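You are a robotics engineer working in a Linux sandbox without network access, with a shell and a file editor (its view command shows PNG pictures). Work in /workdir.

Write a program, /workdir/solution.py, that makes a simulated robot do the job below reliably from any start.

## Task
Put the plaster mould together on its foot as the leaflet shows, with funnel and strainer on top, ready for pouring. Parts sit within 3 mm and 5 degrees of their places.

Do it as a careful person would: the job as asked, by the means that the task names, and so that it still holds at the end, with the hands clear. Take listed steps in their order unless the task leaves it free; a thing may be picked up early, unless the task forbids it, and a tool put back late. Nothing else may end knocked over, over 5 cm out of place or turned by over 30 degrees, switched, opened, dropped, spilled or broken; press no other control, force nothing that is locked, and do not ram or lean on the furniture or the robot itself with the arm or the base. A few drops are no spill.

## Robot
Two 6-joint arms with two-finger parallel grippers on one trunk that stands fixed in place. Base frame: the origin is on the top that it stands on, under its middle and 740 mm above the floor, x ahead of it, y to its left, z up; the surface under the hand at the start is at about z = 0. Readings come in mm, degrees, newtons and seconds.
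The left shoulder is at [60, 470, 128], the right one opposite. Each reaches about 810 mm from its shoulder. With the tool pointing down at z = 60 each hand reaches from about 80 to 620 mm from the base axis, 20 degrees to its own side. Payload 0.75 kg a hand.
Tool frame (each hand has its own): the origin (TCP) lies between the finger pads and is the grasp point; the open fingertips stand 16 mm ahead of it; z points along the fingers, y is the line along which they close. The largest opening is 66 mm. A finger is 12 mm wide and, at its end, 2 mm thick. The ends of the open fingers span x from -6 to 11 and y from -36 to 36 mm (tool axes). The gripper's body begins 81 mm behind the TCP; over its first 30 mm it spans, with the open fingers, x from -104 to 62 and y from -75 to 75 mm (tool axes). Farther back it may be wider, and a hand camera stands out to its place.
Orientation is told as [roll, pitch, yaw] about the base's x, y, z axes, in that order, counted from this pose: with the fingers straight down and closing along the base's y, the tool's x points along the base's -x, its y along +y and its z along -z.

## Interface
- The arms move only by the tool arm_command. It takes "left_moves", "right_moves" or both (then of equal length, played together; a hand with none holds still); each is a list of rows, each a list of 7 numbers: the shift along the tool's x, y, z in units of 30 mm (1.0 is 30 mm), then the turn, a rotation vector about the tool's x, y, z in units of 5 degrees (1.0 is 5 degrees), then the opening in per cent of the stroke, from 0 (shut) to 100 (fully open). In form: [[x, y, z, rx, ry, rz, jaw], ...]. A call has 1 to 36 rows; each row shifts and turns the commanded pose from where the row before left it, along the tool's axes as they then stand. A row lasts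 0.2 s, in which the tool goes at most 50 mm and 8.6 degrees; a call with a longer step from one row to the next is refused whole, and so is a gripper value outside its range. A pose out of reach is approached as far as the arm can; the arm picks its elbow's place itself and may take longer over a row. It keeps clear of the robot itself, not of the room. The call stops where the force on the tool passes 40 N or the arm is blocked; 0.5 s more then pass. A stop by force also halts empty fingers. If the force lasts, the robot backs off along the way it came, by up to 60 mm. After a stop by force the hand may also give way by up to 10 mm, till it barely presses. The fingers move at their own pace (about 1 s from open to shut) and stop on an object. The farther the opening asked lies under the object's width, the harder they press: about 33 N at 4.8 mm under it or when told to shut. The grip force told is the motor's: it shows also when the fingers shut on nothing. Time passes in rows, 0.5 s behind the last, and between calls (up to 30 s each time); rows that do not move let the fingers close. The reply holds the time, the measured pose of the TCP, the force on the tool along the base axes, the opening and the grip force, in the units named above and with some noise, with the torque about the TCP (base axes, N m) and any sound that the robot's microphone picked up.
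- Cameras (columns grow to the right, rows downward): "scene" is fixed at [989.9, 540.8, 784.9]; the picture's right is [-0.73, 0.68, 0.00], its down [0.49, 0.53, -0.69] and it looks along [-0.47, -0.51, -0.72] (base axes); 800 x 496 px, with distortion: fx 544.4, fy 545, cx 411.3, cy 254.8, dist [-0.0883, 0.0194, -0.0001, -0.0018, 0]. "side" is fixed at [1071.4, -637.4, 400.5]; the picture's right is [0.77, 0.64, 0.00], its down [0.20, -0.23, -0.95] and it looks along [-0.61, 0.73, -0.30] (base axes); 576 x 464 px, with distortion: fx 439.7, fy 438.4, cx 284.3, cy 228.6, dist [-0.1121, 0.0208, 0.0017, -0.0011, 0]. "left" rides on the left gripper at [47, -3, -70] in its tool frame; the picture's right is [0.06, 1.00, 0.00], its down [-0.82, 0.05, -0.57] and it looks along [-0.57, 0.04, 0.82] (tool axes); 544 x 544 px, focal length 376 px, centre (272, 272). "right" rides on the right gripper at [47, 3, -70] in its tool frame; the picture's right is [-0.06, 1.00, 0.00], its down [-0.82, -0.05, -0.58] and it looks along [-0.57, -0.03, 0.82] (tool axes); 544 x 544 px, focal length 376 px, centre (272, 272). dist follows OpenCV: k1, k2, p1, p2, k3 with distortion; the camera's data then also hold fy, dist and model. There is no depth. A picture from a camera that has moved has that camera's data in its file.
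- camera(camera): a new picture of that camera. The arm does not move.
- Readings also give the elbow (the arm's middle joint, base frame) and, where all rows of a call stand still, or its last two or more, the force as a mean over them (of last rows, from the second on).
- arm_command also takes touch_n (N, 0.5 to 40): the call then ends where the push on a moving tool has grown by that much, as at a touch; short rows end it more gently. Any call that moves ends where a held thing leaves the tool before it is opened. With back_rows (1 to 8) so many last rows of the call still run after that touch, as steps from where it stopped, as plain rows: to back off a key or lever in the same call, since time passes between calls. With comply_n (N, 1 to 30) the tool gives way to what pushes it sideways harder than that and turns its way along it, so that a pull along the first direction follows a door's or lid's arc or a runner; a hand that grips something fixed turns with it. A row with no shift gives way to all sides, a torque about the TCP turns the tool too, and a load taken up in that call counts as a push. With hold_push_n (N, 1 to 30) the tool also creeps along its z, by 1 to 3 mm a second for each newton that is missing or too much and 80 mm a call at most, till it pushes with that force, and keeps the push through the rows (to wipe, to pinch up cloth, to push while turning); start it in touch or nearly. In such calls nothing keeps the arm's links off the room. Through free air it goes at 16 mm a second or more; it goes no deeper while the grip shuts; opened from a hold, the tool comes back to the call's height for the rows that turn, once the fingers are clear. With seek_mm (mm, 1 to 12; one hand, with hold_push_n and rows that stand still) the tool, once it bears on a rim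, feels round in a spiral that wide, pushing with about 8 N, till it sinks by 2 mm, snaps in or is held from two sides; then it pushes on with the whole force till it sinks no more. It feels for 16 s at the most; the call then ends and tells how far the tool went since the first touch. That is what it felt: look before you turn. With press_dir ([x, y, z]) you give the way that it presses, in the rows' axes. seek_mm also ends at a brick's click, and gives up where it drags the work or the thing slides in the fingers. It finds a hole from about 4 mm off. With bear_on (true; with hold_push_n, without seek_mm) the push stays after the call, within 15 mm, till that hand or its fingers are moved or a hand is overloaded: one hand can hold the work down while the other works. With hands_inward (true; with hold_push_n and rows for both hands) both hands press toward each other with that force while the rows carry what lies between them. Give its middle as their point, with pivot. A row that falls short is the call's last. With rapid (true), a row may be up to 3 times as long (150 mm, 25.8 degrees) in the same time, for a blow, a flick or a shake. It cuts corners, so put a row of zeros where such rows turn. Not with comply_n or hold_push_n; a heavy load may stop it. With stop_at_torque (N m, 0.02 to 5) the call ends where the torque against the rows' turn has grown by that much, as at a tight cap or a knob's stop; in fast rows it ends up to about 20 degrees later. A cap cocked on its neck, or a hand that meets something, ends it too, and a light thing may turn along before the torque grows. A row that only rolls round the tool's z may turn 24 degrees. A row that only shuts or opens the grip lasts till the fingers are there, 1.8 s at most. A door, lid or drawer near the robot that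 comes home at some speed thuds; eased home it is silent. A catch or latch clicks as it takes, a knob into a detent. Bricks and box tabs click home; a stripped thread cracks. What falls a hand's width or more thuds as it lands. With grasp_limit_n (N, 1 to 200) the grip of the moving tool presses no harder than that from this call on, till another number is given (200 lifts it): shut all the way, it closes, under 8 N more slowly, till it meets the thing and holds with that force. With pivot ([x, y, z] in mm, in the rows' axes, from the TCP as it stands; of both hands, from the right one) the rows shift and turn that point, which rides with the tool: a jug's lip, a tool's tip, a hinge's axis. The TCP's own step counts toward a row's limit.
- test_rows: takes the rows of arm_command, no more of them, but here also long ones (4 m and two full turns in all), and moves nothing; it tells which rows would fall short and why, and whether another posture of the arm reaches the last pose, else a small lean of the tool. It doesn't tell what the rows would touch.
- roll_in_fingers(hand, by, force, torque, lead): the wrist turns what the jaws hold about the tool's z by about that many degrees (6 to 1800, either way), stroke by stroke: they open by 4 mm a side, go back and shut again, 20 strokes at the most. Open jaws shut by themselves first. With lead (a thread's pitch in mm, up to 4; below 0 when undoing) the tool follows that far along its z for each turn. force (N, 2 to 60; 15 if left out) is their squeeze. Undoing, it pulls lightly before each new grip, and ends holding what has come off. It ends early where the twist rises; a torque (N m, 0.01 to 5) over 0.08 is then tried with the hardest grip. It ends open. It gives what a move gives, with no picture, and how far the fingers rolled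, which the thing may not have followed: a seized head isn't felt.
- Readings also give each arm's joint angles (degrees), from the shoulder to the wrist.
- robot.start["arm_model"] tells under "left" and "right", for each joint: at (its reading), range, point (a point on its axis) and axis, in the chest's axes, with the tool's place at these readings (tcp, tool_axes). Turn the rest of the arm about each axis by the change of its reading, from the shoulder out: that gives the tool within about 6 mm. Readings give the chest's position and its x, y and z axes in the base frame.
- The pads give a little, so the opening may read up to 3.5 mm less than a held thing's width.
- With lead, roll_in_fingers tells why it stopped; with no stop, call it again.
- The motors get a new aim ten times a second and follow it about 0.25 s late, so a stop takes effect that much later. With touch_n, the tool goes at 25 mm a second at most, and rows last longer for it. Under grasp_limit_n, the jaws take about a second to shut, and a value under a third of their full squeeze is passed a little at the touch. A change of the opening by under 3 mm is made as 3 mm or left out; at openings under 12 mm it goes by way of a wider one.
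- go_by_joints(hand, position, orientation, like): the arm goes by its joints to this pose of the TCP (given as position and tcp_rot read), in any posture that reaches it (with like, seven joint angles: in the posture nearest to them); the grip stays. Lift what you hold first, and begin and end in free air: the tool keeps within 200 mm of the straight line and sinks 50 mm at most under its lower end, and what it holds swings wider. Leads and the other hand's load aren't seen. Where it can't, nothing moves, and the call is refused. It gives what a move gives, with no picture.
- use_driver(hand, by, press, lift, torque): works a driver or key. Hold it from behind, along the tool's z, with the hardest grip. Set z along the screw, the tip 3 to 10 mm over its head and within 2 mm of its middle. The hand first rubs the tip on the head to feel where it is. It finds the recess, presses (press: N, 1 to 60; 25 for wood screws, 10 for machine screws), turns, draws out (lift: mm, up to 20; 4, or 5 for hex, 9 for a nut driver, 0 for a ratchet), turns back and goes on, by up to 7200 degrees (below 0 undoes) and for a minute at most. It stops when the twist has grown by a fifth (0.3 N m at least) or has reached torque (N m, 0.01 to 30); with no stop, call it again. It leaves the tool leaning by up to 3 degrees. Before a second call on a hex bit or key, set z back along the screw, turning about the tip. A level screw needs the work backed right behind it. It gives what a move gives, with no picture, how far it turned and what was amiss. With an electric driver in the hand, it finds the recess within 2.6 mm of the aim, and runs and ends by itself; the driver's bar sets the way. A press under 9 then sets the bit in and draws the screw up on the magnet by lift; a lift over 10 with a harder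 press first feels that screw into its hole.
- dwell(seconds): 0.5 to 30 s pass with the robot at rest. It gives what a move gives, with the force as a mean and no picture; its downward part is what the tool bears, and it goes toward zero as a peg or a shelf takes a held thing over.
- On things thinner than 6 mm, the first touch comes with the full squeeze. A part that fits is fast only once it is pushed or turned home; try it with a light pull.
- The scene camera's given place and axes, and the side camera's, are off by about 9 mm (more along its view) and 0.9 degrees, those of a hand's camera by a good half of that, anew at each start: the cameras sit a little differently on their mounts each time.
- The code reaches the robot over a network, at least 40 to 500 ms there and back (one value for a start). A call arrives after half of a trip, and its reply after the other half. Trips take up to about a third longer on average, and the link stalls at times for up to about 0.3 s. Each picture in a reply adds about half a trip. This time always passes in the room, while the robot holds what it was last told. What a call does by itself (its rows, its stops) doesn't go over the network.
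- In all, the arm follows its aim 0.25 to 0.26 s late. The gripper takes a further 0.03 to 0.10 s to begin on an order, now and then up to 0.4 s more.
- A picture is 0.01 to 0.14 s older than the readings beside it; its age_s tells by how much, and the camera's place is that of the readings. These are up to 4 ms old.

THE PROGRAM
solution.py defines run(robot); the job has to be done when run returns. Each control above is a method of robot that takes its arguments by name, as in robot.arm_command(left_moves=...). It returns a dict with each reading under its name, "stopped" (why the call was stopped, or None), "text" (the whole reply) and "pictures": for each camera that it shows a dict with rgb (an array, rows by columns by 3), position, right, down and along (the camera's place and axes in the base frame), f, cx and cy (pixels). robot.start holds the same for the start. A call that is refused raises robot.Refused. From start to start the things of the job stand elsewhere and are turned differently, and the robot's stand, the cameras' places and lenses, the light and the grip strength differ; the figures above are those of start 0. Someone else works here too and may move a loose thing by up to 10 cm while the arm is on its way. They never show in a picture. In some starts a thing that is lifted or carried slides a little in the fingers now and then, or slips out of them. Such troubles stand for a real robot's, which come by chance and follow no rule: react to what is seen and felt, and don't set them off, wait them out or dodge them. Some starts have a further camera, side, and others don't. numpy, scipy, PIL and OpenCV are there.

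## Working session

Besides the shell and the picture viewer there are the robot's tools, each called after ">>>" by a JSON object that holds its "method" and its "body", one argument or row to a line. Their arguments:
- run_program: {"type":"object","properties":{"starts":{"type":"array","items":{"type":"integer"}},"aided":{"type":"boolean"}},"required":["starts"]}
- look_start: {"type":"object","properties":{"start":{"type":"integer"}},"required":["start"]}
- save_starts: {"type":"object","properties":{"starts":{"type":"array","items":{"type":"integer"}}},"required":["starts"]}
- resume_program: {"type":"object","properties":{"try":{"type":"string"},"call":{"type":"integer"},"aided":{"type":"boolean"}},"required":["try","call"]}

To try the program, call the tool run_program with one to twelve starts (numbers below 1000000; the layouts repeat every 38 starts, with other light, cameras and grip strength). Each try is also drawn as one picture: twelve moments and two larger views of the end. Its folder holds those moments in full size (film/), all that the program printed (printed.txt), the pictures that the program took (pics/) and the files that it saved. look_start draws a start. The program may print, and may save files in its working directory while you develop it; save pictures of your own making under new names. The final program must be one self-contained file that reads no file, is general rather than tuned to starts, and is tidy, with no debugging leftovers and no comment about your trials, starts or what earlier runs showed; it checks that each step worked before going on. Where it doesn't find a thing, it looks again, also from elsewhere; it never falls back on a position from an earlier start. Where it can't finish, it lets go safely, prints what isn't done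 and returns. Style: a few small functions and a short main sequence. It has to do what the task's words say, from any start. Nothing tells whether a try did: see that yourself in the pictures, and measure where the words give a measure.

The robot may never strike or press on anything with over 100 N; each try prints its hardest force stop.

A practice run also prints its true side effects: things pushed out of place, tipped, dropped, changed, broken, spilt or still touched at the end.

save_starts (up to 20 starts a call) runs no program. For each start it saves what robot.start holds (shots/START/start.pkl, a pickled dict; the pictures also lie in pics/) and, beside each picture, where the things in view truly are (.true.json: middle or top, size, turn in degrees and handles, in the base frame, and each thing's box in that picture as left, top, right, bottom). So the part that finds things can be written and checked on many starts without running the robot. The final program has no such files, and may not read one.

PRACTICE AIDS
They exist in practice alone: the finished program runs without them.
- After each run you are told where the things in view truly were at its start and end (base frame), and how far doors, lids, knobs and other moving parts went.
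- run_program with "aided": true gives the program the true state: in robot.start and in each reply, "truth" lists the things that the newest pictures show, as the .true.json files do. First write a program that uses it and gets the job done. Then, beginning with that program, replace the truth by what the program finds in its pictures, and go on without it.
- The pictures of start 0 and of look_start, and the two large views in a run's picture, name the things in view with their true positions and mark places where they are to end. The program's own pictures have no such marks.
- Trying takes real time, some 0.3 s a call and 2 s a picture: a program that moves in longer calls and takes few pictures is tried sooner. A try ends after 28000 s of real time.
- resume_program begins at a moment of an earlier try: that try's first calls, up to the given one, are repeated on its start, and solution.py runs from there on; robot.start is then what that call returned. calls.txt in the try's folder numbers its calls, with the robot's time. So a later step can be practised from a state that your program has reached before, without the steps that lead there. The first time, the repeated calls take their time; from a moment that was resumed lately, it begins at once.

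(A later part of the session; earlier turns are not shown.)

```bash
cd /workdir; wc -l src/*; cat src/70_skills.py
```

```text
   86 src/10_math.py
  136 src/20_shapes.py
  252 src/30_vision.py
  129 src/35_find.py
  163 src/40_arm.py
  175 src/50_room.py
  209 src/55_grips.py
  163 src/60_look.py
  145 src/70_skills.py
  172 src/90_main.py
 1630 total
# ---------------------------------------------------------------- taking and placing

def holds(hand):
    return hand.width > 0.5 * hand.grip.width


def check_hold(hand):
    if not holds(hand):
        raise Trouble(f"the {hand.load.shape.name} is not in the fingers")


def close_in(bench, hand, thing, grip):
    """Brings the open fingers round a thing, under the hand's own camera."""
    hand.opening = FULL_OPENING
    travel(bench, hand, thing.pose @ grip.pose @ shift(z=-STAND_OFF))
    for reach, stage in ((25, grip.lead_in), (8, grip.pose), (3, grip.pose), (3, grip.pose)):
        if not sight(bench, hand.view(), thing, reach):
            bench.forget(thing)
            raise Trouble(f"the {thing.shape.name} is not where it was")
        if norm((thing.pose @ grip.pose - hand.pose)[:3, 3]) < 2:
            break
        hand.opening = grip.opening if stage is grip.pose else FULL_OPENING
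        hand.settle(thing.pose @ stage)


def take(bench, hand, thing, grip):
    """Grips a thing and lifts it, or takes it over from the other hand."""
    close_in(bench, hand, thing, grip)
    grasp = inv(thing.pose) @ hand.pose @ inv(grip.pose) @ grip.held
    hand.set_opening(0)
    hand.load, hand.grip, hand.grasp = thing, grip, grasp
    check_hold(hand)
    if hand.other.load is thing:
        let_go(hand.other)
    else:
        hand.slide(shift(z=LIFT if grip.held is grip.pose else 3 * LIFT) @ hand.pose)
    check_hold(hand)
    see_hold(bench, hand, hand.view(), *((5, 4) if grip.held is grip.pose else (15, 12)))


def let_go(hand):
    hand.set_opening(min(hand.width + 14, FULL_OPENING))
    hand.load = None
    hand.slide(hand.pose @ shift(z=-STAND_OFF), pace=8)


def set_down(bench, hand, path):
    """Stands the load on the table, lowering it till the arm no longer follows."""
    travel(bench, hand, path[0] @ hand.grasp)
    check_hold(hand)
    see_hold(bench, hand, hand.view(), 8)
    hand.settle(shift(z=11) @ path[-1] @ hand.grasp, 2)
    for height in range(3, -22, -4):
        tool = shift(z=height) @ path[-1] @ hand.grasp
        hand.slide(tool, pace=3, free=False)
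        if hand.pose[2, 3] > tool[2, 3] + 5:
            break
    let_go(hand)


def shove(bench, thing, route):
    """Pushes a lying wall along the table, with two fingertips at its side."""
    hand = route.hand
    close_in(bench, hand, thing, route.grip)
    hand.follow(hand.joints(route.path @ inv(route.path[0]) @ thing.pose @ route.grip.pose), free=False)
    hand.slide(hand.pose @ shift(z=-STAND_OFF))
    bench.forget(thing)


def miss(thing, goal):
    """How far a part is from the goal, in the goal's axes: mm at its middle, then degrees."""
    step = step_between(np.eye(4), inv(goal) @ thing.pose, thing.shape.middle)
    if not thing.shape.spin:
        step[3:] = np.degrees(np.cross(UP, (inv(goal) @ thing.pose)[:3, 2]))
    return step


def steer(bench, hand, goal, within):
    """Brings the load to a pose in free air, under the other hand's camera."""
    for attempt in range(7):
        hand.settle(goal @ hand.grasp)
        check_hold(hand)
        watch(bench, hand, 6)
        if norm(miss(hand.load, goal) * [1, 1, 0.3, 0.7, 0.7, 0.6]) < within + 0.15 * attempt:
            return
    raise Trouble(f"the {hand.load.shape.name} cannot be brought over its seat")


def lower_in(bench, hand, seat, depth):
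    """Lowers the load into its seat, which holds it once it is within depth of the bottom. Where it
    comes down off centre, it is raised a little and centred anew."""
    push = 1.0
    for attempt in range(5):
        hand.slide(shift(z=-push) @ seat @ hand.grasp, pace=3, free=False)
        check_hold(hand)
        watch(bench, hand, 6)
        off = miss(hand.load, seat)
        centred = norm(off[:2]) < 1.6 + 0.3 * attempt and norm(off[3:]) < 2.5 + 0.5 * attempt
        if centred and off[2] < (min(2.5, depth) if attempt < 3 else depth):
            return
        if centred:
            push += min(off[2], 4)
        else:
            steer(bench, hand, shift(z=off[2] + 4) @ seat, 1.4)
    raise Trouble(f"the {hand.load.shape.name} does not go into its seat")


def fit_in(bench, hand, path, step):
    """Brings the load along the path into its seat while the other hand watches, and lets go."""
    thing, seat = hand.load, path[-1]
    tools = [pose @ hand.grasp for pose in (path[-2], path[0], seat)] + [seat @ hand.grasp @ shift(z=-STAND_OFF)]
    if norm(miss(thing, seat)[:2]) < 10 and norm(miss(thing, seat)[3:]) < 25:
        path = [thing.pose, *path[-2:]]
    else:
        travel(bench, hand, path[0] @ hand.grasp)
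    hand.other.opening = FULL_OPENING
    travel(bench, hand.other, *viewpoints(bench, hand.other, Thing(thing.shape, path[-2]), tools))
    locate(bench, hand.other, 25)
    check_hold(hand)
    watch(bench, hand, 20)
    for pose in path[1:-1]:
        steer(bench, hand, pose, 1.4 if pose is path[-2] else 2.6)
    drop = drops(bench, [hand.grip], seat)[0]
    lower_in(bench, hand, shift(z=drop) @ seat, step.depth - drop)
    thing.step = step
    bench.built.append(thing)
    let_go(hand)
    thing.pose = shift(z=seat[2, 3] - thing.pose[2, 3]) @ thing.pose


def back_off(bench, hand):
    """Frees a hand from where trouble left it. A load is lifted, or forgotten if it is gone."""
    hand.set_opening(hand.opening)
    if hand.load and not holds(hand):
        thing, hand.load = hand.load, None
        bench.forget(thing)
    if hand.load:
        if hand.pose[2, 3] < 240:
            hand.slide(shift(z=LIFT) @ hand.pose, free=False)
        see_hold(bench, hand, hand.view(), 10)
    elif hand.opening < FULL_OPENING or clearance(hand, hand.posture[None], hand.width, bench.obstacles(hand))[0] < 12:
        let_go(hand)
        hand.opening = FULL_OPENING
```

```bash
cd /workdir; cat src/90_main.py; cat src/60_look.py
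```

```text
# ---------------------------------------------------------------- the job

Step = namedtuple("Step", "shape azimuth height depth entries")
SIDEWAYS = [[(48, 34 * side, 28), (14, 3 * side, 20), (0.8, 0, 18)] for side in (-1, 0, 1)]
STEPS = [Step(WALL, 120, 20, 6, SIDEWAYS),
         Step(WALL, 240, 20, 6, SIDEWAYS),
         Step(WALL, 0, 20, 6, SIDEWAYS),
         Step(HOOP, 90, 86, 16, [[(0, 0, 52), (0, 0, 32)]]),
         Step(COLLAR, 0, 103.4, 3.5, [[(0, 0, 34), (0, 0, 14)]]),
         Step(FUNNEL, 0, 113.6, 12, [[(0, 0, 46), (0, 0, 28)]]),
         Step(STRAINER, 90, 167, 7, [[(0, 0, 38), (0, 0, 19)]])]
MOST_TROUBLES = 30


def steps_left(bench):
    return [step for step in STEPS if all(thing.step is not step for thing in bench.built)]


def places(bench, step):
    """The poses that the leaflet allows the part of a step."""
    return [bench.foot.pose @ shift(z=step.height) @ turn("z", step.azimuth + spin)
            for spin in range(0, 360, step.shape.spin or 15)]


def place_of(bench, thing):
    return min(places(bench, thing.step), key=lambda place: norm(place - thing.pose)) if thing.step else thing.pose


def paths_to(bench, step):
    """The ways into the seat of a step. A wall follows the walls already there, with a little room."""
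    turns = [miss(thing, place_of(bench, thing))[5] for thing in bench.built if thing.shape is step.shape]
    give = turn("z", np.clip(sum(turns) / max(len(turns), 1), -2, 2)) @ shift(0.4 * (step.shape is WALL))
    return [[place @ give @ shift(*offset) for offset in [*entry, (0, 0, 0)]]
            for place in places(bench, step) for entry in step.entries]


def first_route(bench, step, paths):
    """The part to use for a step, and its route."""
    held = [hand.load for hand in bench.hands if hand.load]
    if not held:
        survey(bench, step.shape)
    spare = held or [thing for thing in bench.loose if thing.shape is step.shape]
    for thing in sorted(spare, key=lambda thing: norm(thing.pivot - apply(paths[0][-1], step.shape.middle))):
        route = plan(bench, thing, paths)
        if route.hand:
            return thing, route
    for thing in spare:
        bench.forget(thing)
    raise Trouble(f"no grip takes the {step.shape.name} to its place")


def install(bench, step):
    """Takes a part, changes grips as often as its route asks, and puts it into its seat."""
    paths = paths_to(bench, step)
    thing, route = first_route(bench, step, paths)
    for _ in range(10):
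        hand, handing_over = route.hand, False
        if not hand:
            break
        if route.kind == "shove":
            shove(bench, thing, route)
            thing, route = first_route(bench, step, paths)
            continue
        if hand.load is not thing:
            take(bench, hand, thing, route.grip)
        elif route.kind == "table":
            set_down(bench, hand, route.path)
        elif route.kind == "air":
            travel(bench, hand, route.path[-1] @ hand.grasp)
            check_hold(hand)
            handing_over = True
        else:
            return fit_in(bench, hand, route.path, step)
        route = plan(bench, thing, paths, handing_over=handing_over)
    raise Trouble(f"no grip takes the {step.shape.name} to its place")


def astray(bench, thing):
    """Whether a built part is seen to be out of its place."""
    off = miss(thing, place_of(bench, thing))
    play = min(1.9 + 0.3 * bench.setbacks, 2.8) if thing.shape is STRAINER else 3
    return thing.seen > 60 and (thing.score < 0.42 or norm(off[:2]) > play or abs(off[2]) > 2.2 or norm(off[3:]) > 4)


def misplaced(bench):
    """The built parts that are out of their places, by a view from each hand."""
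    wrong = bench.built[1:]
    for hand in bench.hands:
        locate(bench, hand, 8)
    for _ in range(2):
        measure(bench, wrong)
        wrong = [thing for thing in bench.built[1:] if astray(bench, thing)]
    return wrong


def inspect(bench):
    """Checks the mould, looking again from elsewhere in case of doubt. A part that is out of its
    place counts as loose again, unless others hold it."""
    doubtful = misplaced(bench)
    for hand in bench.hands if doubtful else ():
        hand.opening = FULL_OPENING
        travel(bench, hand, *viewpoints(bench, hand, doubtful[-1], [hand.other.pose]))
    wrong = misplaced(bench) if doubtful else []
    free = [thing for thing in wrong if thing.shape in (bench.built[-1].shape, HOOP)]
    for thing in free:
        bench.built.remove(thing)
        thing.step = None
        if not any(sight(bench, hand.last_view, thing, 20, 10) for hand in bench.hands):
            bench.forget(thing)
    if free:
        raise Trouble(f"the {free[0].shape.name} is not in its place")
    return wrong


def attempt(bench, action, *arguments):
    """Does something that the job can go on without."""
    try:
        action(bench, *arguments)
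    except (Trouble, bench.robot.Refused) as trouble:
        print("Trouble:", trouble)


def put_aside(bench):
    for hand in bench.hands:
        if hand.load:
            route = plan(bench, hand.load, paths_to(bench, steps_left(bench)[0]), ("table", "aside"))
            if route.hand:
                set_down(bench, hand, route.path)


def recover(bench, trouble):
    bench.setbacks += 1
    for hand in bench.hands:
        attempt(bench, back_off, hand)
    if isinstance(trouble, MouldAstray):
        find_mould(bench)
    if bench.setbacks % 4 == 0:
        put_aside(bench)


def assemble(bench):
    """Does the steps that are left. Gives the parts that are out of place and cannot be got at."""
    if not bench.built:
        find_foot(bench)
    wrong = inspect(bench) if not steps_left(bench) else []
    while steps_left(bench):
        install(bench, steps_left(bench)[0])
        wrong, bench.setbacks = inspect(bench), 0
    return wrong


def withdraw(bench):
    """Puts down what is still held and takes both hands clear."""
    attempt(bench, put_aside)
    for hand in 2 * bench.hands:
        attempt(bench, travel, hand, home(hand))


def run(robot):
    bench, troubles, wrong = Bench(robot), [], []
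    while len(troubles) < MOST_TROUBLES and sum(isinstance(trouble, NotFound) for trouble in troubles) < 2:
        try:
            if troubles:
                recover(bench, troubles[-1])
            wrong = assemble(bench)
            break
        except (Trouble, robot.Refused) as trouble:
            print("Trouble:", trouble)
            troubles.append(trouble)
    withdraw(bench)
    undone = [step.shape.name for step in steps_left(bench)] + [thing.shape.name for thing in wrong]
    print("Not in place: " + ", ".join(undone) if undone else "The mould is ready for pouring.")
# ---------------------------------------------------------------- looking

PARTS = {FOOT: 1, WALL: 3, HOOP: 1, COLLAR: 1, FUNNEL: 1, STRAINER: 1}


class MouldAstray(Trouble):
    """The mould does not show where it should."""


class NotFound(Trouble):
    """A search of the whole table was in vain."""


def lacking(things):
    return [shape for shape, count in PARTS.items() if sum(thing.shape is shape for thing in things) < count]


def standing(thing):
    """Where a thing that stands on either end is bound to be: level, on the table or a board."""
    axis = thing.pose[:3, 2] * np.sign(thing.pose[2, 2])
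    level = nudged(thing.pose, np.r_[0, 0, 0, np.degrees(np.cross(axis, UP))], thing.pivot)
    return shift(z=(0 if thing.shape is FOOT else 7) - apply(level, thing.shape.hull)[:, 2].min()) @ level


def level_by(hand, view, found):
    """Learns the hand's error from those of the things found that stand upright."""
    level = [thing for thing in found if thing.shape not in (HOOP, STRAINER) and abs(thing.pose[2, 2]) > 0.99]
    if level:
        for thing in found:
            thing.doubt = doubt(30, 30, 1 if thing.shape is FOOT else 4, 0.3, 0.3, 8) if thing in level else loose(thing.shape, 30)
        priors = [view.pose] + [standing(thing) if thing in level else thing.pose for thing in found]
        view.doubt_left = adjust([view], found, (3, 3, 2, 2), [view, *found], priors)
        hand.learn(view)


def survey_view(bench, hand):
    """Finds anew all loose parts that the hand has in plain view."""
    view = hand.view()
    placed = bench.built and view.shows(view.project(bench.foot.pivot), 60) and take_bearings(bench, hand, view, 45)
    mark_colours(view, bench.middle)
    known = [thing for thing in bench.things if thing not in bench.loose]
    found = find_parts(view, lacking(known), known)
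    if not placed:
        level_by(hand, view, found)
    bench.things = known + [old for old in bench.loose if not in_plain_view(view, old)
                            and all(norm(old.pivot - new.pivot) > 30 for new in found)]
    for thing in sorted(found, key=lambda thing: thing.score):
        if thing.shape not in lacking(bench.things):
            alike = [old for old in bench.loose if old.shape is thing.shape]
            bench.things.remove(min(alike, key=lambda old: norm(old.pivot - thing.pivot) + 1000 * (old in found)))
        bench.things.append(thing)
    bench.spots |= bare_spots(view)
    bench.boards = board_spots(view, bench.boards)


def look_down(bench, hand, x, y):
    hand.opening = FULL_OPENING
    travel(bench, hand, *(overhead(hand, x + dx, y + dy) for dx, dy in ((0, 0), (-40, 0), (0, 50), (0, -50))))
    survey_view(bench, hand)


def find_foot(bench):
    """Finds the foot, by which both hands take their bearings from then on."""
    for x, y in [(x, y) for x in (400, 330, 480) for y in (-20, 60, -120, 160)]:
        hand = bench.hands[y < 0]
        look_down(bench, hand, x, y)
        bench.things = [thing for thing in bench.things if thing.shape is FOOT]
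        if bench.things:
            bench.built = list(bench.things)
            bench.foot.pose, bench.middle = shift(*bench.foot.pose[:2, 3]), bench.foot.pose[1, 3]
            locate(bench, hand, 12)
            look_down(bench, hand.other, 400, bench.middle + 0.1 * hand.other.shoulder[1])
            return
    raise NotFound("the foot is not to be found")


def find_mould(bench):
    """Looks for the mould from above, in case it has been moved."""
    hand = min(bench.hands, key=lambda hand: (bool(hand.load), norm(hand.shoulder - bench.foot.pivot)))
    x, y = bench.foot.pivot[:2]
    travel(bench, hand.other, home(hand.other))
    travel(bench, hand, *(overhead(hand, x - 70, y + share * hand.shoulder[1]) for share in (0.05, 0.15, 0.3)))
    view = hand.view()
    view.doubt = doubt(60, 60, 4, 0.3, 0.3, 0.3)
    if track(view, bench.built, view, 115, bench.things) < 0.4:
        raise MouldAstray("the mould is not to be found")
    for thing in bench.built:
        thing.pose = shift(*(view.expected - view.pose)[:2, 3]) @ thing.pose


def survey(bench, wanted):
    """Looks down from place after place, the nearest to a lost part first, while parts are missing.
    Only for the wanted shape does it search the whole table."""
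    stations = [(400, bench.middle + y) for y in (290, -290, 420, -420, 150, -150)]
    if bench.lost is not None:
        stations = [bench.lost[:2] + offset for offset in ((-50, 0), (30, 0), (-110, 0), (-30, 110), (-30, -110))] + stations
    stations += [(x, y) for x in (330, 480) for y in (-500, -360, -220, -80, 80, 220, 360, 500)]
    for count, (x, y) in enumerate(stations):
        at_hand = any(thing.shape is wanted for thing in bench.loose)
        if not lacking(bench.things) or at_hand and count >= 4:
            bench.lost = None
            return
        look_down(bench, bench.hands[int(y < 0)], x, y)
    raise NotFound(f"no {wanted.name} is to be found")


def sight(bench, view, thing, reach, lean=None):
    """Finds a thing anew in a view, up to reach mm from where it is thought to be."""
    before = thing.pose
    thing.doubt = loose(thing.shape, reach) if lean is None else doubt(reach, reach, reach, lean, lean, lean)
    if track(view, [thing], thing, reach, bench.things) < 0.45:
        thing.pose = before
        return False
    return True


def take_bearings(bench, hand, view, reach):
    """Places a view by the mould in it, and learns the hand's error from that. Tells whether it did."""
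    if track(view, bench.built, view, reach, bench.things) < 0.35:
        view.pose = view.expected
        return False
    hand.learn(view)
    return True


def locate(bench, hand, reach):
    """A view from the hand, placed by the mould in it."""
    view = hand.view()
    if not take_bearings(bench, hand, view, reach):
        raise MouldAstray("the mould is not where it was")
    return view


def see_hold(bench, hand, view, reach, lean=4):
    """Corrects how the load sits in the hand by a view of it. Tells whether it was seen."""
    seen = sight(bench, view, hand.load, reach, lean) or sight(bench, view, hand.load, 30, 10)
    hand.grasp = inv(hand.load.pose) @ hand.pose
    return seen


def measure(bench, unsettled):
    """Fits the mould's parts to the last view from each hand. All but the unsettled ones are known
    to lie level in their seats."""
    views = [hand.last_view for hand in bench.hands]
    parts = [thing for thing in bench.built[1:] if thing not in unsettled] + unsettled
    for thing in parts:
        thing.doubt = doubt(2, 2, 2, 2, 2, 2) if thing in unsettled else doubt(1.3, 1.3, 0.3, 0.2, 0.2, 1.5)
    priors = [view.pose for view in views] + [place_of(bench, thing) for thing in parts]
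    adjust(views, [bench.foot, *parts], (9, 7, 5, 4, 3, 2, 2), views + parts, priors, others=bench.things)


def watch(bench, hand, reach):
    """Lets the other hand see where the hand's load truly is. The strainer has much play in its
    seat, so both hands look at that."""
    if not see_hold(bench, hand, locate(bench, hand.other, 3), reach, 3):
        raise Trouble(f"the {hand.load.shape.name} is not seen in the hand")
    if hand.load.shape is STRAINER:
        view = hand.view()
        if track(view, [*bench.built, hand.load], view, 8) > 0.35:
            measure(bench, [hand.load])
            hand.grasp = inv(hand.load.pose) @ hand.pose
```

```bash
cd /workdir; cat src/10_math.py src/20_shapes.py src/40_arm.py
```

```text
"""Puts the plaster vase mould together on its foot, in the order of its leaflet.

Parts are found by fitting their edges to pictures. One hand carries a part while the
other hand's camera watches and steers it into place. Units: mm, degrees, newtons.
"""
import copy
from collections import namedtuple

import cv2
import numpy as np
from scipy.linalg import block_diag
from scipy.spatial.transform import Rotation

# ---------------------------------------------------------------- poses

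UP = np.array([0.0, 0.0, 1.0])
inv = np.linalg.inv
norm = np.linalg.norm


def shift(x=0.0, y=0.0, z=0.0):
    pose = np.eye(4)
    pose[:3, 3] = x, y, z
    return pose


def turn(axis, degrees):
    i, j = {"x": (1, 2), "y": (2, 0), "z": (0, 1)}[axis]
    pose = np.eye(4)
    pose[i, i] = pose[j, j] = np.cos(np.radians(degrees))
    pose[j, i] = np.sin(np.radians(degrees))
    pose[i, j] = -pose[j, i]
    return pose


def make_pose(axes, position):
    pose = shift(*position)
    pose[:3, :3] = axes
    return pose


def rotation(vector):
    return cv2.Rodrigues(np.radians(np.asarray(vector, float)))[0]


def rotation_vector(axes):
    return Rotation.from_matrix(axes[:3, :3]).as_rotvec(degrees=True)


def apply(pose, points):
    return np.asarray(points, float) @ pose[:3, :3].T + pose[:3, 3]


def nudged(pose, step, pivot):
    """The pose shifted by step[:3] and turned about the pivot by the rotation vector step[3:]."""
    axes = rotation(step[3:])
    return make_pose(axes @ pose[:3, :3], axes @ (pose[:3, 3] - pivot) + pivot + step[:3])


def step_between(start, end, pivot):
    """The step with which nudged() turns start into end."""
    motion = end @ inv(start)
    return np.r_[apply(motion, pivot) - pivot, rotation_vector(motion)]


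def doubt(*deviations):
    """The covariance of independent errors of these sizes."""
    return np.diag(np.square(deviations, dtype=float))


def unit(vector):
    return vector / (norm(vector, axis=-1, keepdims=True) + 1e-12)


def bearing(vector):
    return np.degrees(np.arctan2(vector[1], vector[0]))


def wrap(degrees, period=360):
    return (degrees + period / 2) % period - period / 2


def tilt_of(pose):
    return np.degrees(np.arccos(np.clip(pose[2, 2], -1, 1)))


# ---------------------------------------------------------------- shapes of the parts

def line(start, end, spacing=2.5):
    """Points along an edge, each followed by the edge's direction."""
    start, end = np.array(start, float), np.array(end, float)
    count = max(1, round(norm(end - start) / spacing))
    points = start + (end - start) * (np.arange(count)[:, None] + 0.5) / count
    return np.hstack([points, np.tile(unit(end - start), (count, 1))])


def ring(radius, z, half_angle):
    count = round(np.radians(2 * half_angle) * radius / 2.5)
    angle = np.radians(half_angle) * ((2 * np.arange(count) + 1) / count - 1)
    cos, sin = np.cos(angle), np.sin(angle)
    return np.column_stack([radius * cos, radius * sin, z + 0 * cos, -sin, cos, 0 * cos])


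def box_edges(low, high):
    corners = [np.where([k & 1, k & 2, k & 4], high, low) for k in range(8)]
    return [line(corners[k], corners[k | bit]) for k in range(8) for bit in (1, 2, 4) if not k & bit]


class Shape:
    """A turned part: its (radius, height) profile, the corners of it that show as rings, and
    the stretches of it that show as an outline. Lugs and handles are boxes."""

    def __init__(self, name, colour, profile, rings, sides, boxes=(), lines=(), half_angle=180, spin=0, rests=(0,)):
        self.name, self.colour, self.half_angle, self.spin = name, colour, half_angle, spin
        self.profile, self.sides, self.boxes = np.array(profile, float), sides, np.array(boxes, float)
        self.fixed_edges = np.vstack([ring(*profile[i], half_angle) for i in rings] + list(lines)
                                     + [edge for box in boxes for edge in box_edges(*box)])
        rims = [ring(r, z, half_angle)[:, :3] for r, z in profile if r > 1]
        self.hull = np.vstack(rims + [self.fixed_edges[:, :3]])
        outline = np.vstack([line((*a, 0), (*b, 0))[:, :2] for a, b in zip(profile, profile[1:] + profile[:1])])
        self.skin = np.vstack([ring(r, z, half_angle)[:, :3] for r, z in outline if r > 1]
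                              + [np.mgrid[[slice(a, b, 2) for a, b in zip(*box)]].reshape(3, -1).T for box in boxes])
        self.sparse = self.hull[np.unique(np.round(self.hull / 19), axis=0, return_index=True)[1]]
        self.middle = (self.hull.min(0) + self.hull.max(0)) / 2
        self.radius = norm(self.hull - self.middle, axis=1).max()
        self.rests = [self.grounded(turn("y", angle)) for angle in rests]
        section = np.zeros((400, 300), np.uint8)
        cv2.fillPoly(section, [np.round((self.profile + [0, 2]) * 64).astype(np.int32)], 1, shift=4)
        self.depth = cv2.distanceTransform(section, cv2.DIST_L2, 3) / 4

    def grounded(self, pose):
        """The pose shifted so that the part touches the table, with its middle over the origin."""
        return shift(*-np.r_[apply(pose, self.middle)[:2], apply(pose, self.hull)[:, 2].min()]) @ pose

    def contains(self, points):
        x, y, z = np.moveaxis(points, -1, 0)
        radius = np.hypot(x, y)
        rows, columns = np.clip(z * 4 + 8.5, 0, 399).astype(int), np.minimum(radius * 4 + 0.5, 299).astype(int)
        inside = self.depth[rows, columns] > 0.45
        if self.half_angle < 180:
            key = np.maximum(0, 3.1 - 0.8 * abs(radius - KEY_RADIUS))
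            inside &= 0.866 * x - 0.5 * abs(y) > 0.45 - np.sign(y) * key
        for low, high in self.boxes:
            inside |= ((points > low + 0.3) & (points < high - 0.3)).all(-1)
        return inside

    def edges(self, eye):
        """The fixed edges, and the outline of the round faces as seen from the eye."""
        found = [self.fixed_edges]
        for i in self.sides:
            (r0, z0), (r1, z1) = self.profile[i], self.profile[i + 1]
            cos = (r0 - (r1 - r0) / (z1 - z0) * (z0 - eye[2])) / max(np.hypot(eye[0], eye[1]), 1e-6)
            for sign in (-1, 1) if abs(cos) < 1 else ():
                angle = wrap(bearing(eye) + sign * np.degrees(np.arccos(cos)))
                if abs(angle) < self.half_angle:
                    found.append(line(*apply(turn("z", angle), [(r0, 0, z0), (r1, 0, z1)])))
        return np.vstack(found)


KEY_RADIUS = 40.8
WALL_PROFILE = [(50.85, 0), (50.85, 66.2), (46.87, 66.2), (46.87, 88.1), (44.85, 90.1), (23.2, 90.1), (20.9, 88),
                (20.9, 83.1), (16.4, 83.1), (16.3, 76), (17.5, 70), (20.3, 62), (24.3, 55), (28.3, 48),
                (31, 42), (32.1, 36), (31.7, 30), (30.3, 22), (27.9, 15), (23.3, 7), (17.7, 0)]


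def wall_face_edges(side, key_width):
    """The edges of one joint face of a wall: its groove (side -1) or its tongue (side 1)."""
    def at(radius, z, height=0.0):
        return apply(turn("z", 60 * side), (radius, height - 0.15 * side, z))

    inner, outer = KEY_RADIUS - key_width, KEY_RADIUS + key_width
    outline = WALL_PROFILE[:4], [(inner, 90)] + WALL_PROFILE[5:] + [(inner, 0), (inner, 90)]
    edges = [line(at(*a), at(*b)) for chain in outline for a, b in zip(chain, chain[1:])]
    edges += [line(at(KEY_RADIUS, 0, 3.1), at(KEY_RADIUS, 90, 3.1)), line(at(outer, 0), at(outer, 66))]
    return edges + [line(at(r, z), at(KEY_RADIUS, z, 3.1)) for r in (inner, outer) for z in (0, 90)]


FOOT = Shape("foot", "pale", [(0, 0), (64.4, 0), (65.9, 1.7), (65.9, 27.9), (64.2, 30.2), (53.85, 30), (51.8, 28),
                              (51.8, 20.1), (0, 20.1)], rings=[2, 3, 4, 5, 6, 7], sides=[2])
WALL = Shape("wall", "pale", WALL_PROFILE, rings=[0, 1, 2, 3, 4, 5, 8, 20], sides=[0, 2], half_angle=59.8,
             lines=wall_face_edges(-1, 4.2) + wall_face_edges(1, 3.8), spin=360, rests=(0, 90, -90))
HOOP = Shape("hoop", "red", [(48.1, 0.1), (50.33, 0.1), (50.33, 18.1), (48.1, 18)], rings=[0, 1, 2, 3], sides=[1],
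             boxes=[((50.2, -6.2, 2), (72.6, 6.2, 16.5)), ((-72.6, -6.2, 2), (-50.2, 6.2, 16.5))], spin=180)
COLLAR = Shape("collar", "pale", [(14.3, 0), (19.3, 0), (20, 6.7), (28.9, 6.7), (28.9, 29.7), (28.35, 31), (15.5, 30.9),
                                  (14.3, 29.5)], rings=[0, 1, 3, 4, 5, 6], sides=[3], rests=(0, 90, 180))
FUNNEL = Shape("funnel", "blue", [(9.55, 0), (11.8, 0), (13.2, 4), (13.2, 19.8), (20.6, 19.8), (40.55, 49.3), (40.6, 64),
                                  (37.5, 64.1), (37.5, 51), (18.5, 23), (9.55, 22)],
               rings=[0, 1, 3, 4, 5, 6, 7], sides=[1, 2, 4, 5], rests=(180, 59))
STRAINER = Shape("strainer", "pale", [(0, 0), (34.75, 0), (34.75, 11), (43.08, 11), (43.08, 14), (32.38, 14),
                                      (31.9, 1.15), (0, 1.15)], rings=[1, 3, 4, 5, 6], sides=[1], spin=360,
                 boxes=[((42.9, -5.9, 13.2), (92, 5.9, 21))], rests=(0, 175))


class Gripper:
    """The room that a gripper takes at some opening, in its tool frame."""
    middle, radius = np.array([0.0, 0.0, -70.0]), 150.0

    def __init__(self, width, margin):
        self.width, self.margin = width, margin

    def contains(self, points):
        x, y, z = np.moveaxis(points, -1, 0)
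        back, out, margin = 16 - z, abs(y) - self.width / 2, self.margin
        finger = ((back > -margin) & (back < 100) & (out > -margin) & (out < np.minimum(2 + 0.45 * back, 34) + margin)
                  & (x > -1.4 - 0.36 * back - margin) & (x < np.minimum(8.7 + 0.21 * back, 22) + margin))
        knuckle = (z < -30) & (z > -85) & (out > -margin) & (out < 34 + margin) & (x > 0) & (x < 24 + margin)
        body = (z < -78) & (abs(y) < np.where(z > -112, 70, 35)) & (abs(x + 5) < 35)
        return finger | knuckle | body


class Thing:
    """A shape at a pose. Its doubt, a covariance, tells by what step that pose may be off."""

    def __init__(self, shape, pose, doubt=None):
        self.shape, self.pose, self.doubt = shape, pose, doubt
        self.score, self.seen, self.step = 0.0, 0, None

    @property
    def pivot(self):
        return apply(self.pose, self.shape.middle)


# ---------------------------------------------------------------- the arms

UPPER_ARM, FOREARM, HAND_LENGTH, ELBOW_BEND = 305.94, 300.0, 199.8, 11.31
JOINT_RANGE = np.array([[-100, -75, 36, -165, 12, -168], [100, 66, 160, 165, 121, 168]])
FRICTION_LEAD = np.array([[-0.12, -1.3, -0.25, -0.2, -0.4, -0.05], [0.15, 0.35, 0.35, 0.05, -0.1, 0.1]])
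MOST_TRIM = np.array([0.35, 1.2, 1.0, 0.8, 0.8, 0.8])
ARM_DOUBT = doubt(0.8, 0.8, 0.8, 3, 3, 2, 8, 8, 4)
MOUNT_DOUBT = doubt(1.2, 1.2, 1.2, 0.3, 0.3, 0.3)
CAMERA_MOUNTS = {"left": make_pose(rotation((-28.09, -26.45, 83.63)), (47.22, -2.81, -69.89)),
                 "right": make_pose(rotation((-26.89, -28.54, 90.22)), (47.47, 2.78, -69.43))}
FULL_OPENING = 66.0
AS_READ = np.zeros(9)


class Trouble(Exception):
    """A step did not work."""


def euler(order, angles):
    turns = Rotation.from_euler(order, angles.reshape(-1, len(order)), degrees=True)
    return turns.as_matrix().reshape(*angles.shape[:-1], 3, 3)


def spread(start, end, count):
    """So many poses along the straight way from start to end, slow at both ends."""
    step = step_between(start, end, start[:3, 3])
    return np.array([nudged(start, share * step, start[:3, 3]) for share in eased(count)])


def eased(count):
    return np.sin(np.linspace(0, np.pi / 2, count + 1)[1:]) ** 2


class Hand:
    """One arm with its gripper and camera. Poses are true ones: the readings, corrected by the
    arm's error (six joint offsets and a shift of its base), which is learnt from the pictures."""

    def __init__(self, robot, side):
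        self.robot, self.side, self.reading = robot, side, robot.start
        self.shoulder = np.add(robot.start["arm_model"][side]["point"][1], robot.start["chest position"])
        self.aim, self.error, self.doubt = self.read_pose, AS_READ, ARM_DOUBT
        self.sag, self.trim = np.zeros(6), np.zeros(6)
        self.opening, self.load, self.grip, self.grasp = FULL_OPENING, None, None, None
        self.last_view, self.other = View(robot.start["pictures"][side]), None
        self.mount = fit_mount(self.last_view, CAMERA_MOUNTS[side], self.width)[0]

    @property
    def width(self):
        return self.reading[self.side + "_width"]

    @property
    def read_pose(self):
        axes = euler("xyz", np.array(self.reading[self.side + "_tcp_rot"])) * [-1, 1, -1]
        return make_pose(axes, self.reading[self.side + "_position"])

    @property
    def posture(self):
        return self.joints(self.read_pose, AS_READ)

    @property
    def pose(self):
        return self.links(self.posture)[1]

    def joints(self, poses, error=None):
        """The joint readings for tool poses; those of a stretched arm where they are out of reach."""
        error = self.error if error is None else error
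        x, y, z = np.moveaxis(poses[..., :3, 3] - HAND_LENGTH * poses[..., :3, 2] - self.shoulder - error[6:], -1, 0)
        swivel, slant = np.arctan2(y, x), np.arctan2(np.hypot(x, y), z)
        reach = np.sqrt(x * x + y * y + z * z).clip(10, UPPER_ARM + FOREARM - 2)
        upper = slant - np.arccos((UPPER_ARM ** 2 + reach ** 2 - FOREARM ** 2) / (2 * UPPER_ARM * reach))
        fore = slant + np.arccos((FOREARM ** 2 + reach ** 2 - UPPER_ARM ** 2) / (2 * FOREARM * reach))
        x, y, z = np.moveaxis(poses[..., :3, :3], (-2, -1), (0, 1))
        x, y = x * np.cos(swivel) + y * np.sin(swivel), y * np.cos(swivel) - x * np.sin(swivel)
        x, z = x * np.cos(fore) - z * np.sin(fore), z * np.cos(fore) + x * np.sin(fore)
        angles = [swivel, upper, fore - upper, np.arctan2(y[2], x[2]), np.arccos(z[2].clip(-1, 1)), np.arctan2(z[1], -z[0])]
        return np.degrees(np.stack(angles, -1)) + [0, -ELBOW_BEND, ELBOW_BEND, 0, 0, 0] - error[:6]

    def links(self, joints, error=None):
        """The elbow's places and the tool's poses for joint readings."""
        error = self.error if error is None else error
        joints = joints + error[:6] + [0, ELBOW_BEND, -ELBOW_BEND, 0, 0, 0]
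        upper = euler("ZY", joints[..., :2])
        fore, elbow = upper @ euler("Y", joints[..., 2:3]), self.shoulder + error[6:] + UPPER_ARM * upper[..., 2]
        poses = np.zeros((*joints.shape[:-1], 4, 4)) + np.eye(4)
        poses[..., :3, :3] = fore @ euler("ZYZ", joints[..., 3:])
        poses[..., :3, 3] = elbow + FOREARM * fore[..., 2] + HAND_LENGTH * poses[..., :3, 2]
        return elbow, poses

    def send(self, aims):
        """Commands these poses, one a row."""
        steps = inv(np.array([self.aim, *aims[:-1]])) @ aims
        jaw = 100 * min(self.opening, FULL_OPENING) / FULL_OPENING
        rows = [[*(step[:3, 3] / 30).tolist(), *(rotation_vector(step) / 5).tolist(), float(jaw)] for step in steps]
        for first in range(0, len(rows), 36):
            self.reading = self.robot.arm_command(**{self.side + "_moves": rows[first:first + 36]})
            self.aim = self.read_pose if self.reading["stopped"] else aims[first:first + 36][-1]
            if self.load:
                self.load.pose = self.pose @ inv(self.grasp)
            if self.reading["stopped"]:
                raise Trouble(self.reading["stopped"].split(";")[0])

    def follow(self, path, free=True):
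        """Goes through these postures, each command leading by what friction would hold back.
        What a move in free air falls short by is trimmed out of the next one."""
        side, aims = np.full(6, 0.5), []
        for before, joints in zip([self.posture, *path], path):
            side = np.clip(side + (joints - before) / 0.2, 0, 1)
            aims.append(joints + self.sag + self.trim + FRICTION_LEAD[0] * (1 - side) + FRICTION_LEAD[1] * side)
        self.send(self.links(np.array(aims), AS_READ)[1])
        if free and norm((self.links(path[-1])[1] - self.pose)[:3, 3]) > 35:
            self.aim = self.read_pose
            raise Trouble(f"the {self.side} arm falls short")
        self.trim = np.clip(self.trim + 0.4 * free * (path[-1] - self.posture).clip(-1, 1), -MOST_TRIM, MOST_TRIM)

    def swing(self, corners):
        """Goes by its joints through these postures. At the end, in free air, the trim tells how the arm sags."""
        path = [self.posture]
        for corner in corners:
            poses = self.links(np.linspace(path[-1], corner, 11))[1]
            steps = np.array([step_between(a, b, a[:3, 3]) for a, b in zip(poses, poses[1:])])
            count = int(10 * max(norm(steps[:, :3], axis=1).max() / 20, norm(steps[:, 3:], axis=1).max() / 4.5)) + 3
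            path += list(path[-1] + (corner - path[-1]) * eased(count)[:, None])
        self.follow(np.array(path[1:]))
        sag = np.clip(self.sag + self.trim + 0.25 * (path[-1] - self.posture).clip(-2, 2), -2 * MOST_TRIM, 2 * MOST_TRIM)
        self.sag, self.trim = sag, np.zeros(6)

    def slide(self, goal, pace=10.0, free=True):
        """Goes straight to the goal, by about pace mm a row."""
        step = step_between(self.pose, goal, self.pose[:3, 3])
        count = int(max(norm(step[:3]) / pace, norm(step[3:]) / 3)) + 3
        self.follow(self.joints(spread(self.pose, goal, count)), free)

    def settle(self, goal, within=1.4):
        """Goes to a goal in free air, and again if it fell short."""
        for _ in range(3):
            self.slide(goal)
            if norm((goal - self.pose)[:3, 3] * [1, 1, 0.45]) < within:
                break

    def set_opening(self, opening):
        self.opening = opening
        self.send(np.array([self.aim] * 7))

    def view(self):
        """A new picture, with the place of its camera as far as the arm's error is known."""
        view = View(self.robot.camera(camera=self.side)["pictures"][self.side])
        posture = self.joints(view.pose @ inv(CAMERA_MOUNTS[self.side]), AS_READ)
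        view.pose = view.expected = self.links(posture)[1] @ self.mount
        view.slope = 10 * np.array([step_between(view.pose, self.links(posture, self.error + step)[1] @ self.mount, view.pivot)
                                    for step in np.eye(9) / 10]).T
        view.doubt = view.slope @ self.doubt @ view.slope.T + MOUNT_DOUBT
        view.blockers = [Thing(Gripper(self.width, 1.5), inv(self.mount)),
                         Thing(Gripper(self.other.width, 3), inv(view.pose) @ self.other.pose)]
        self.last_view = view
        return view

    def learn(self, view):
        """Corrects the arm's error by a view that was fitted to things of known pose."""
        gain = self.doubt @ view.slope.T @ inv(view.doubt)
        self.error = self.error + gain @ step_between(view.expected, view.pose, view.expected[:3, 3])
        self.doubt = self.doubt - gain @ (view.doubt - view.doubt_left[:6, :6]) @ gain.T + 0.004 * ARM_DOUBT
```

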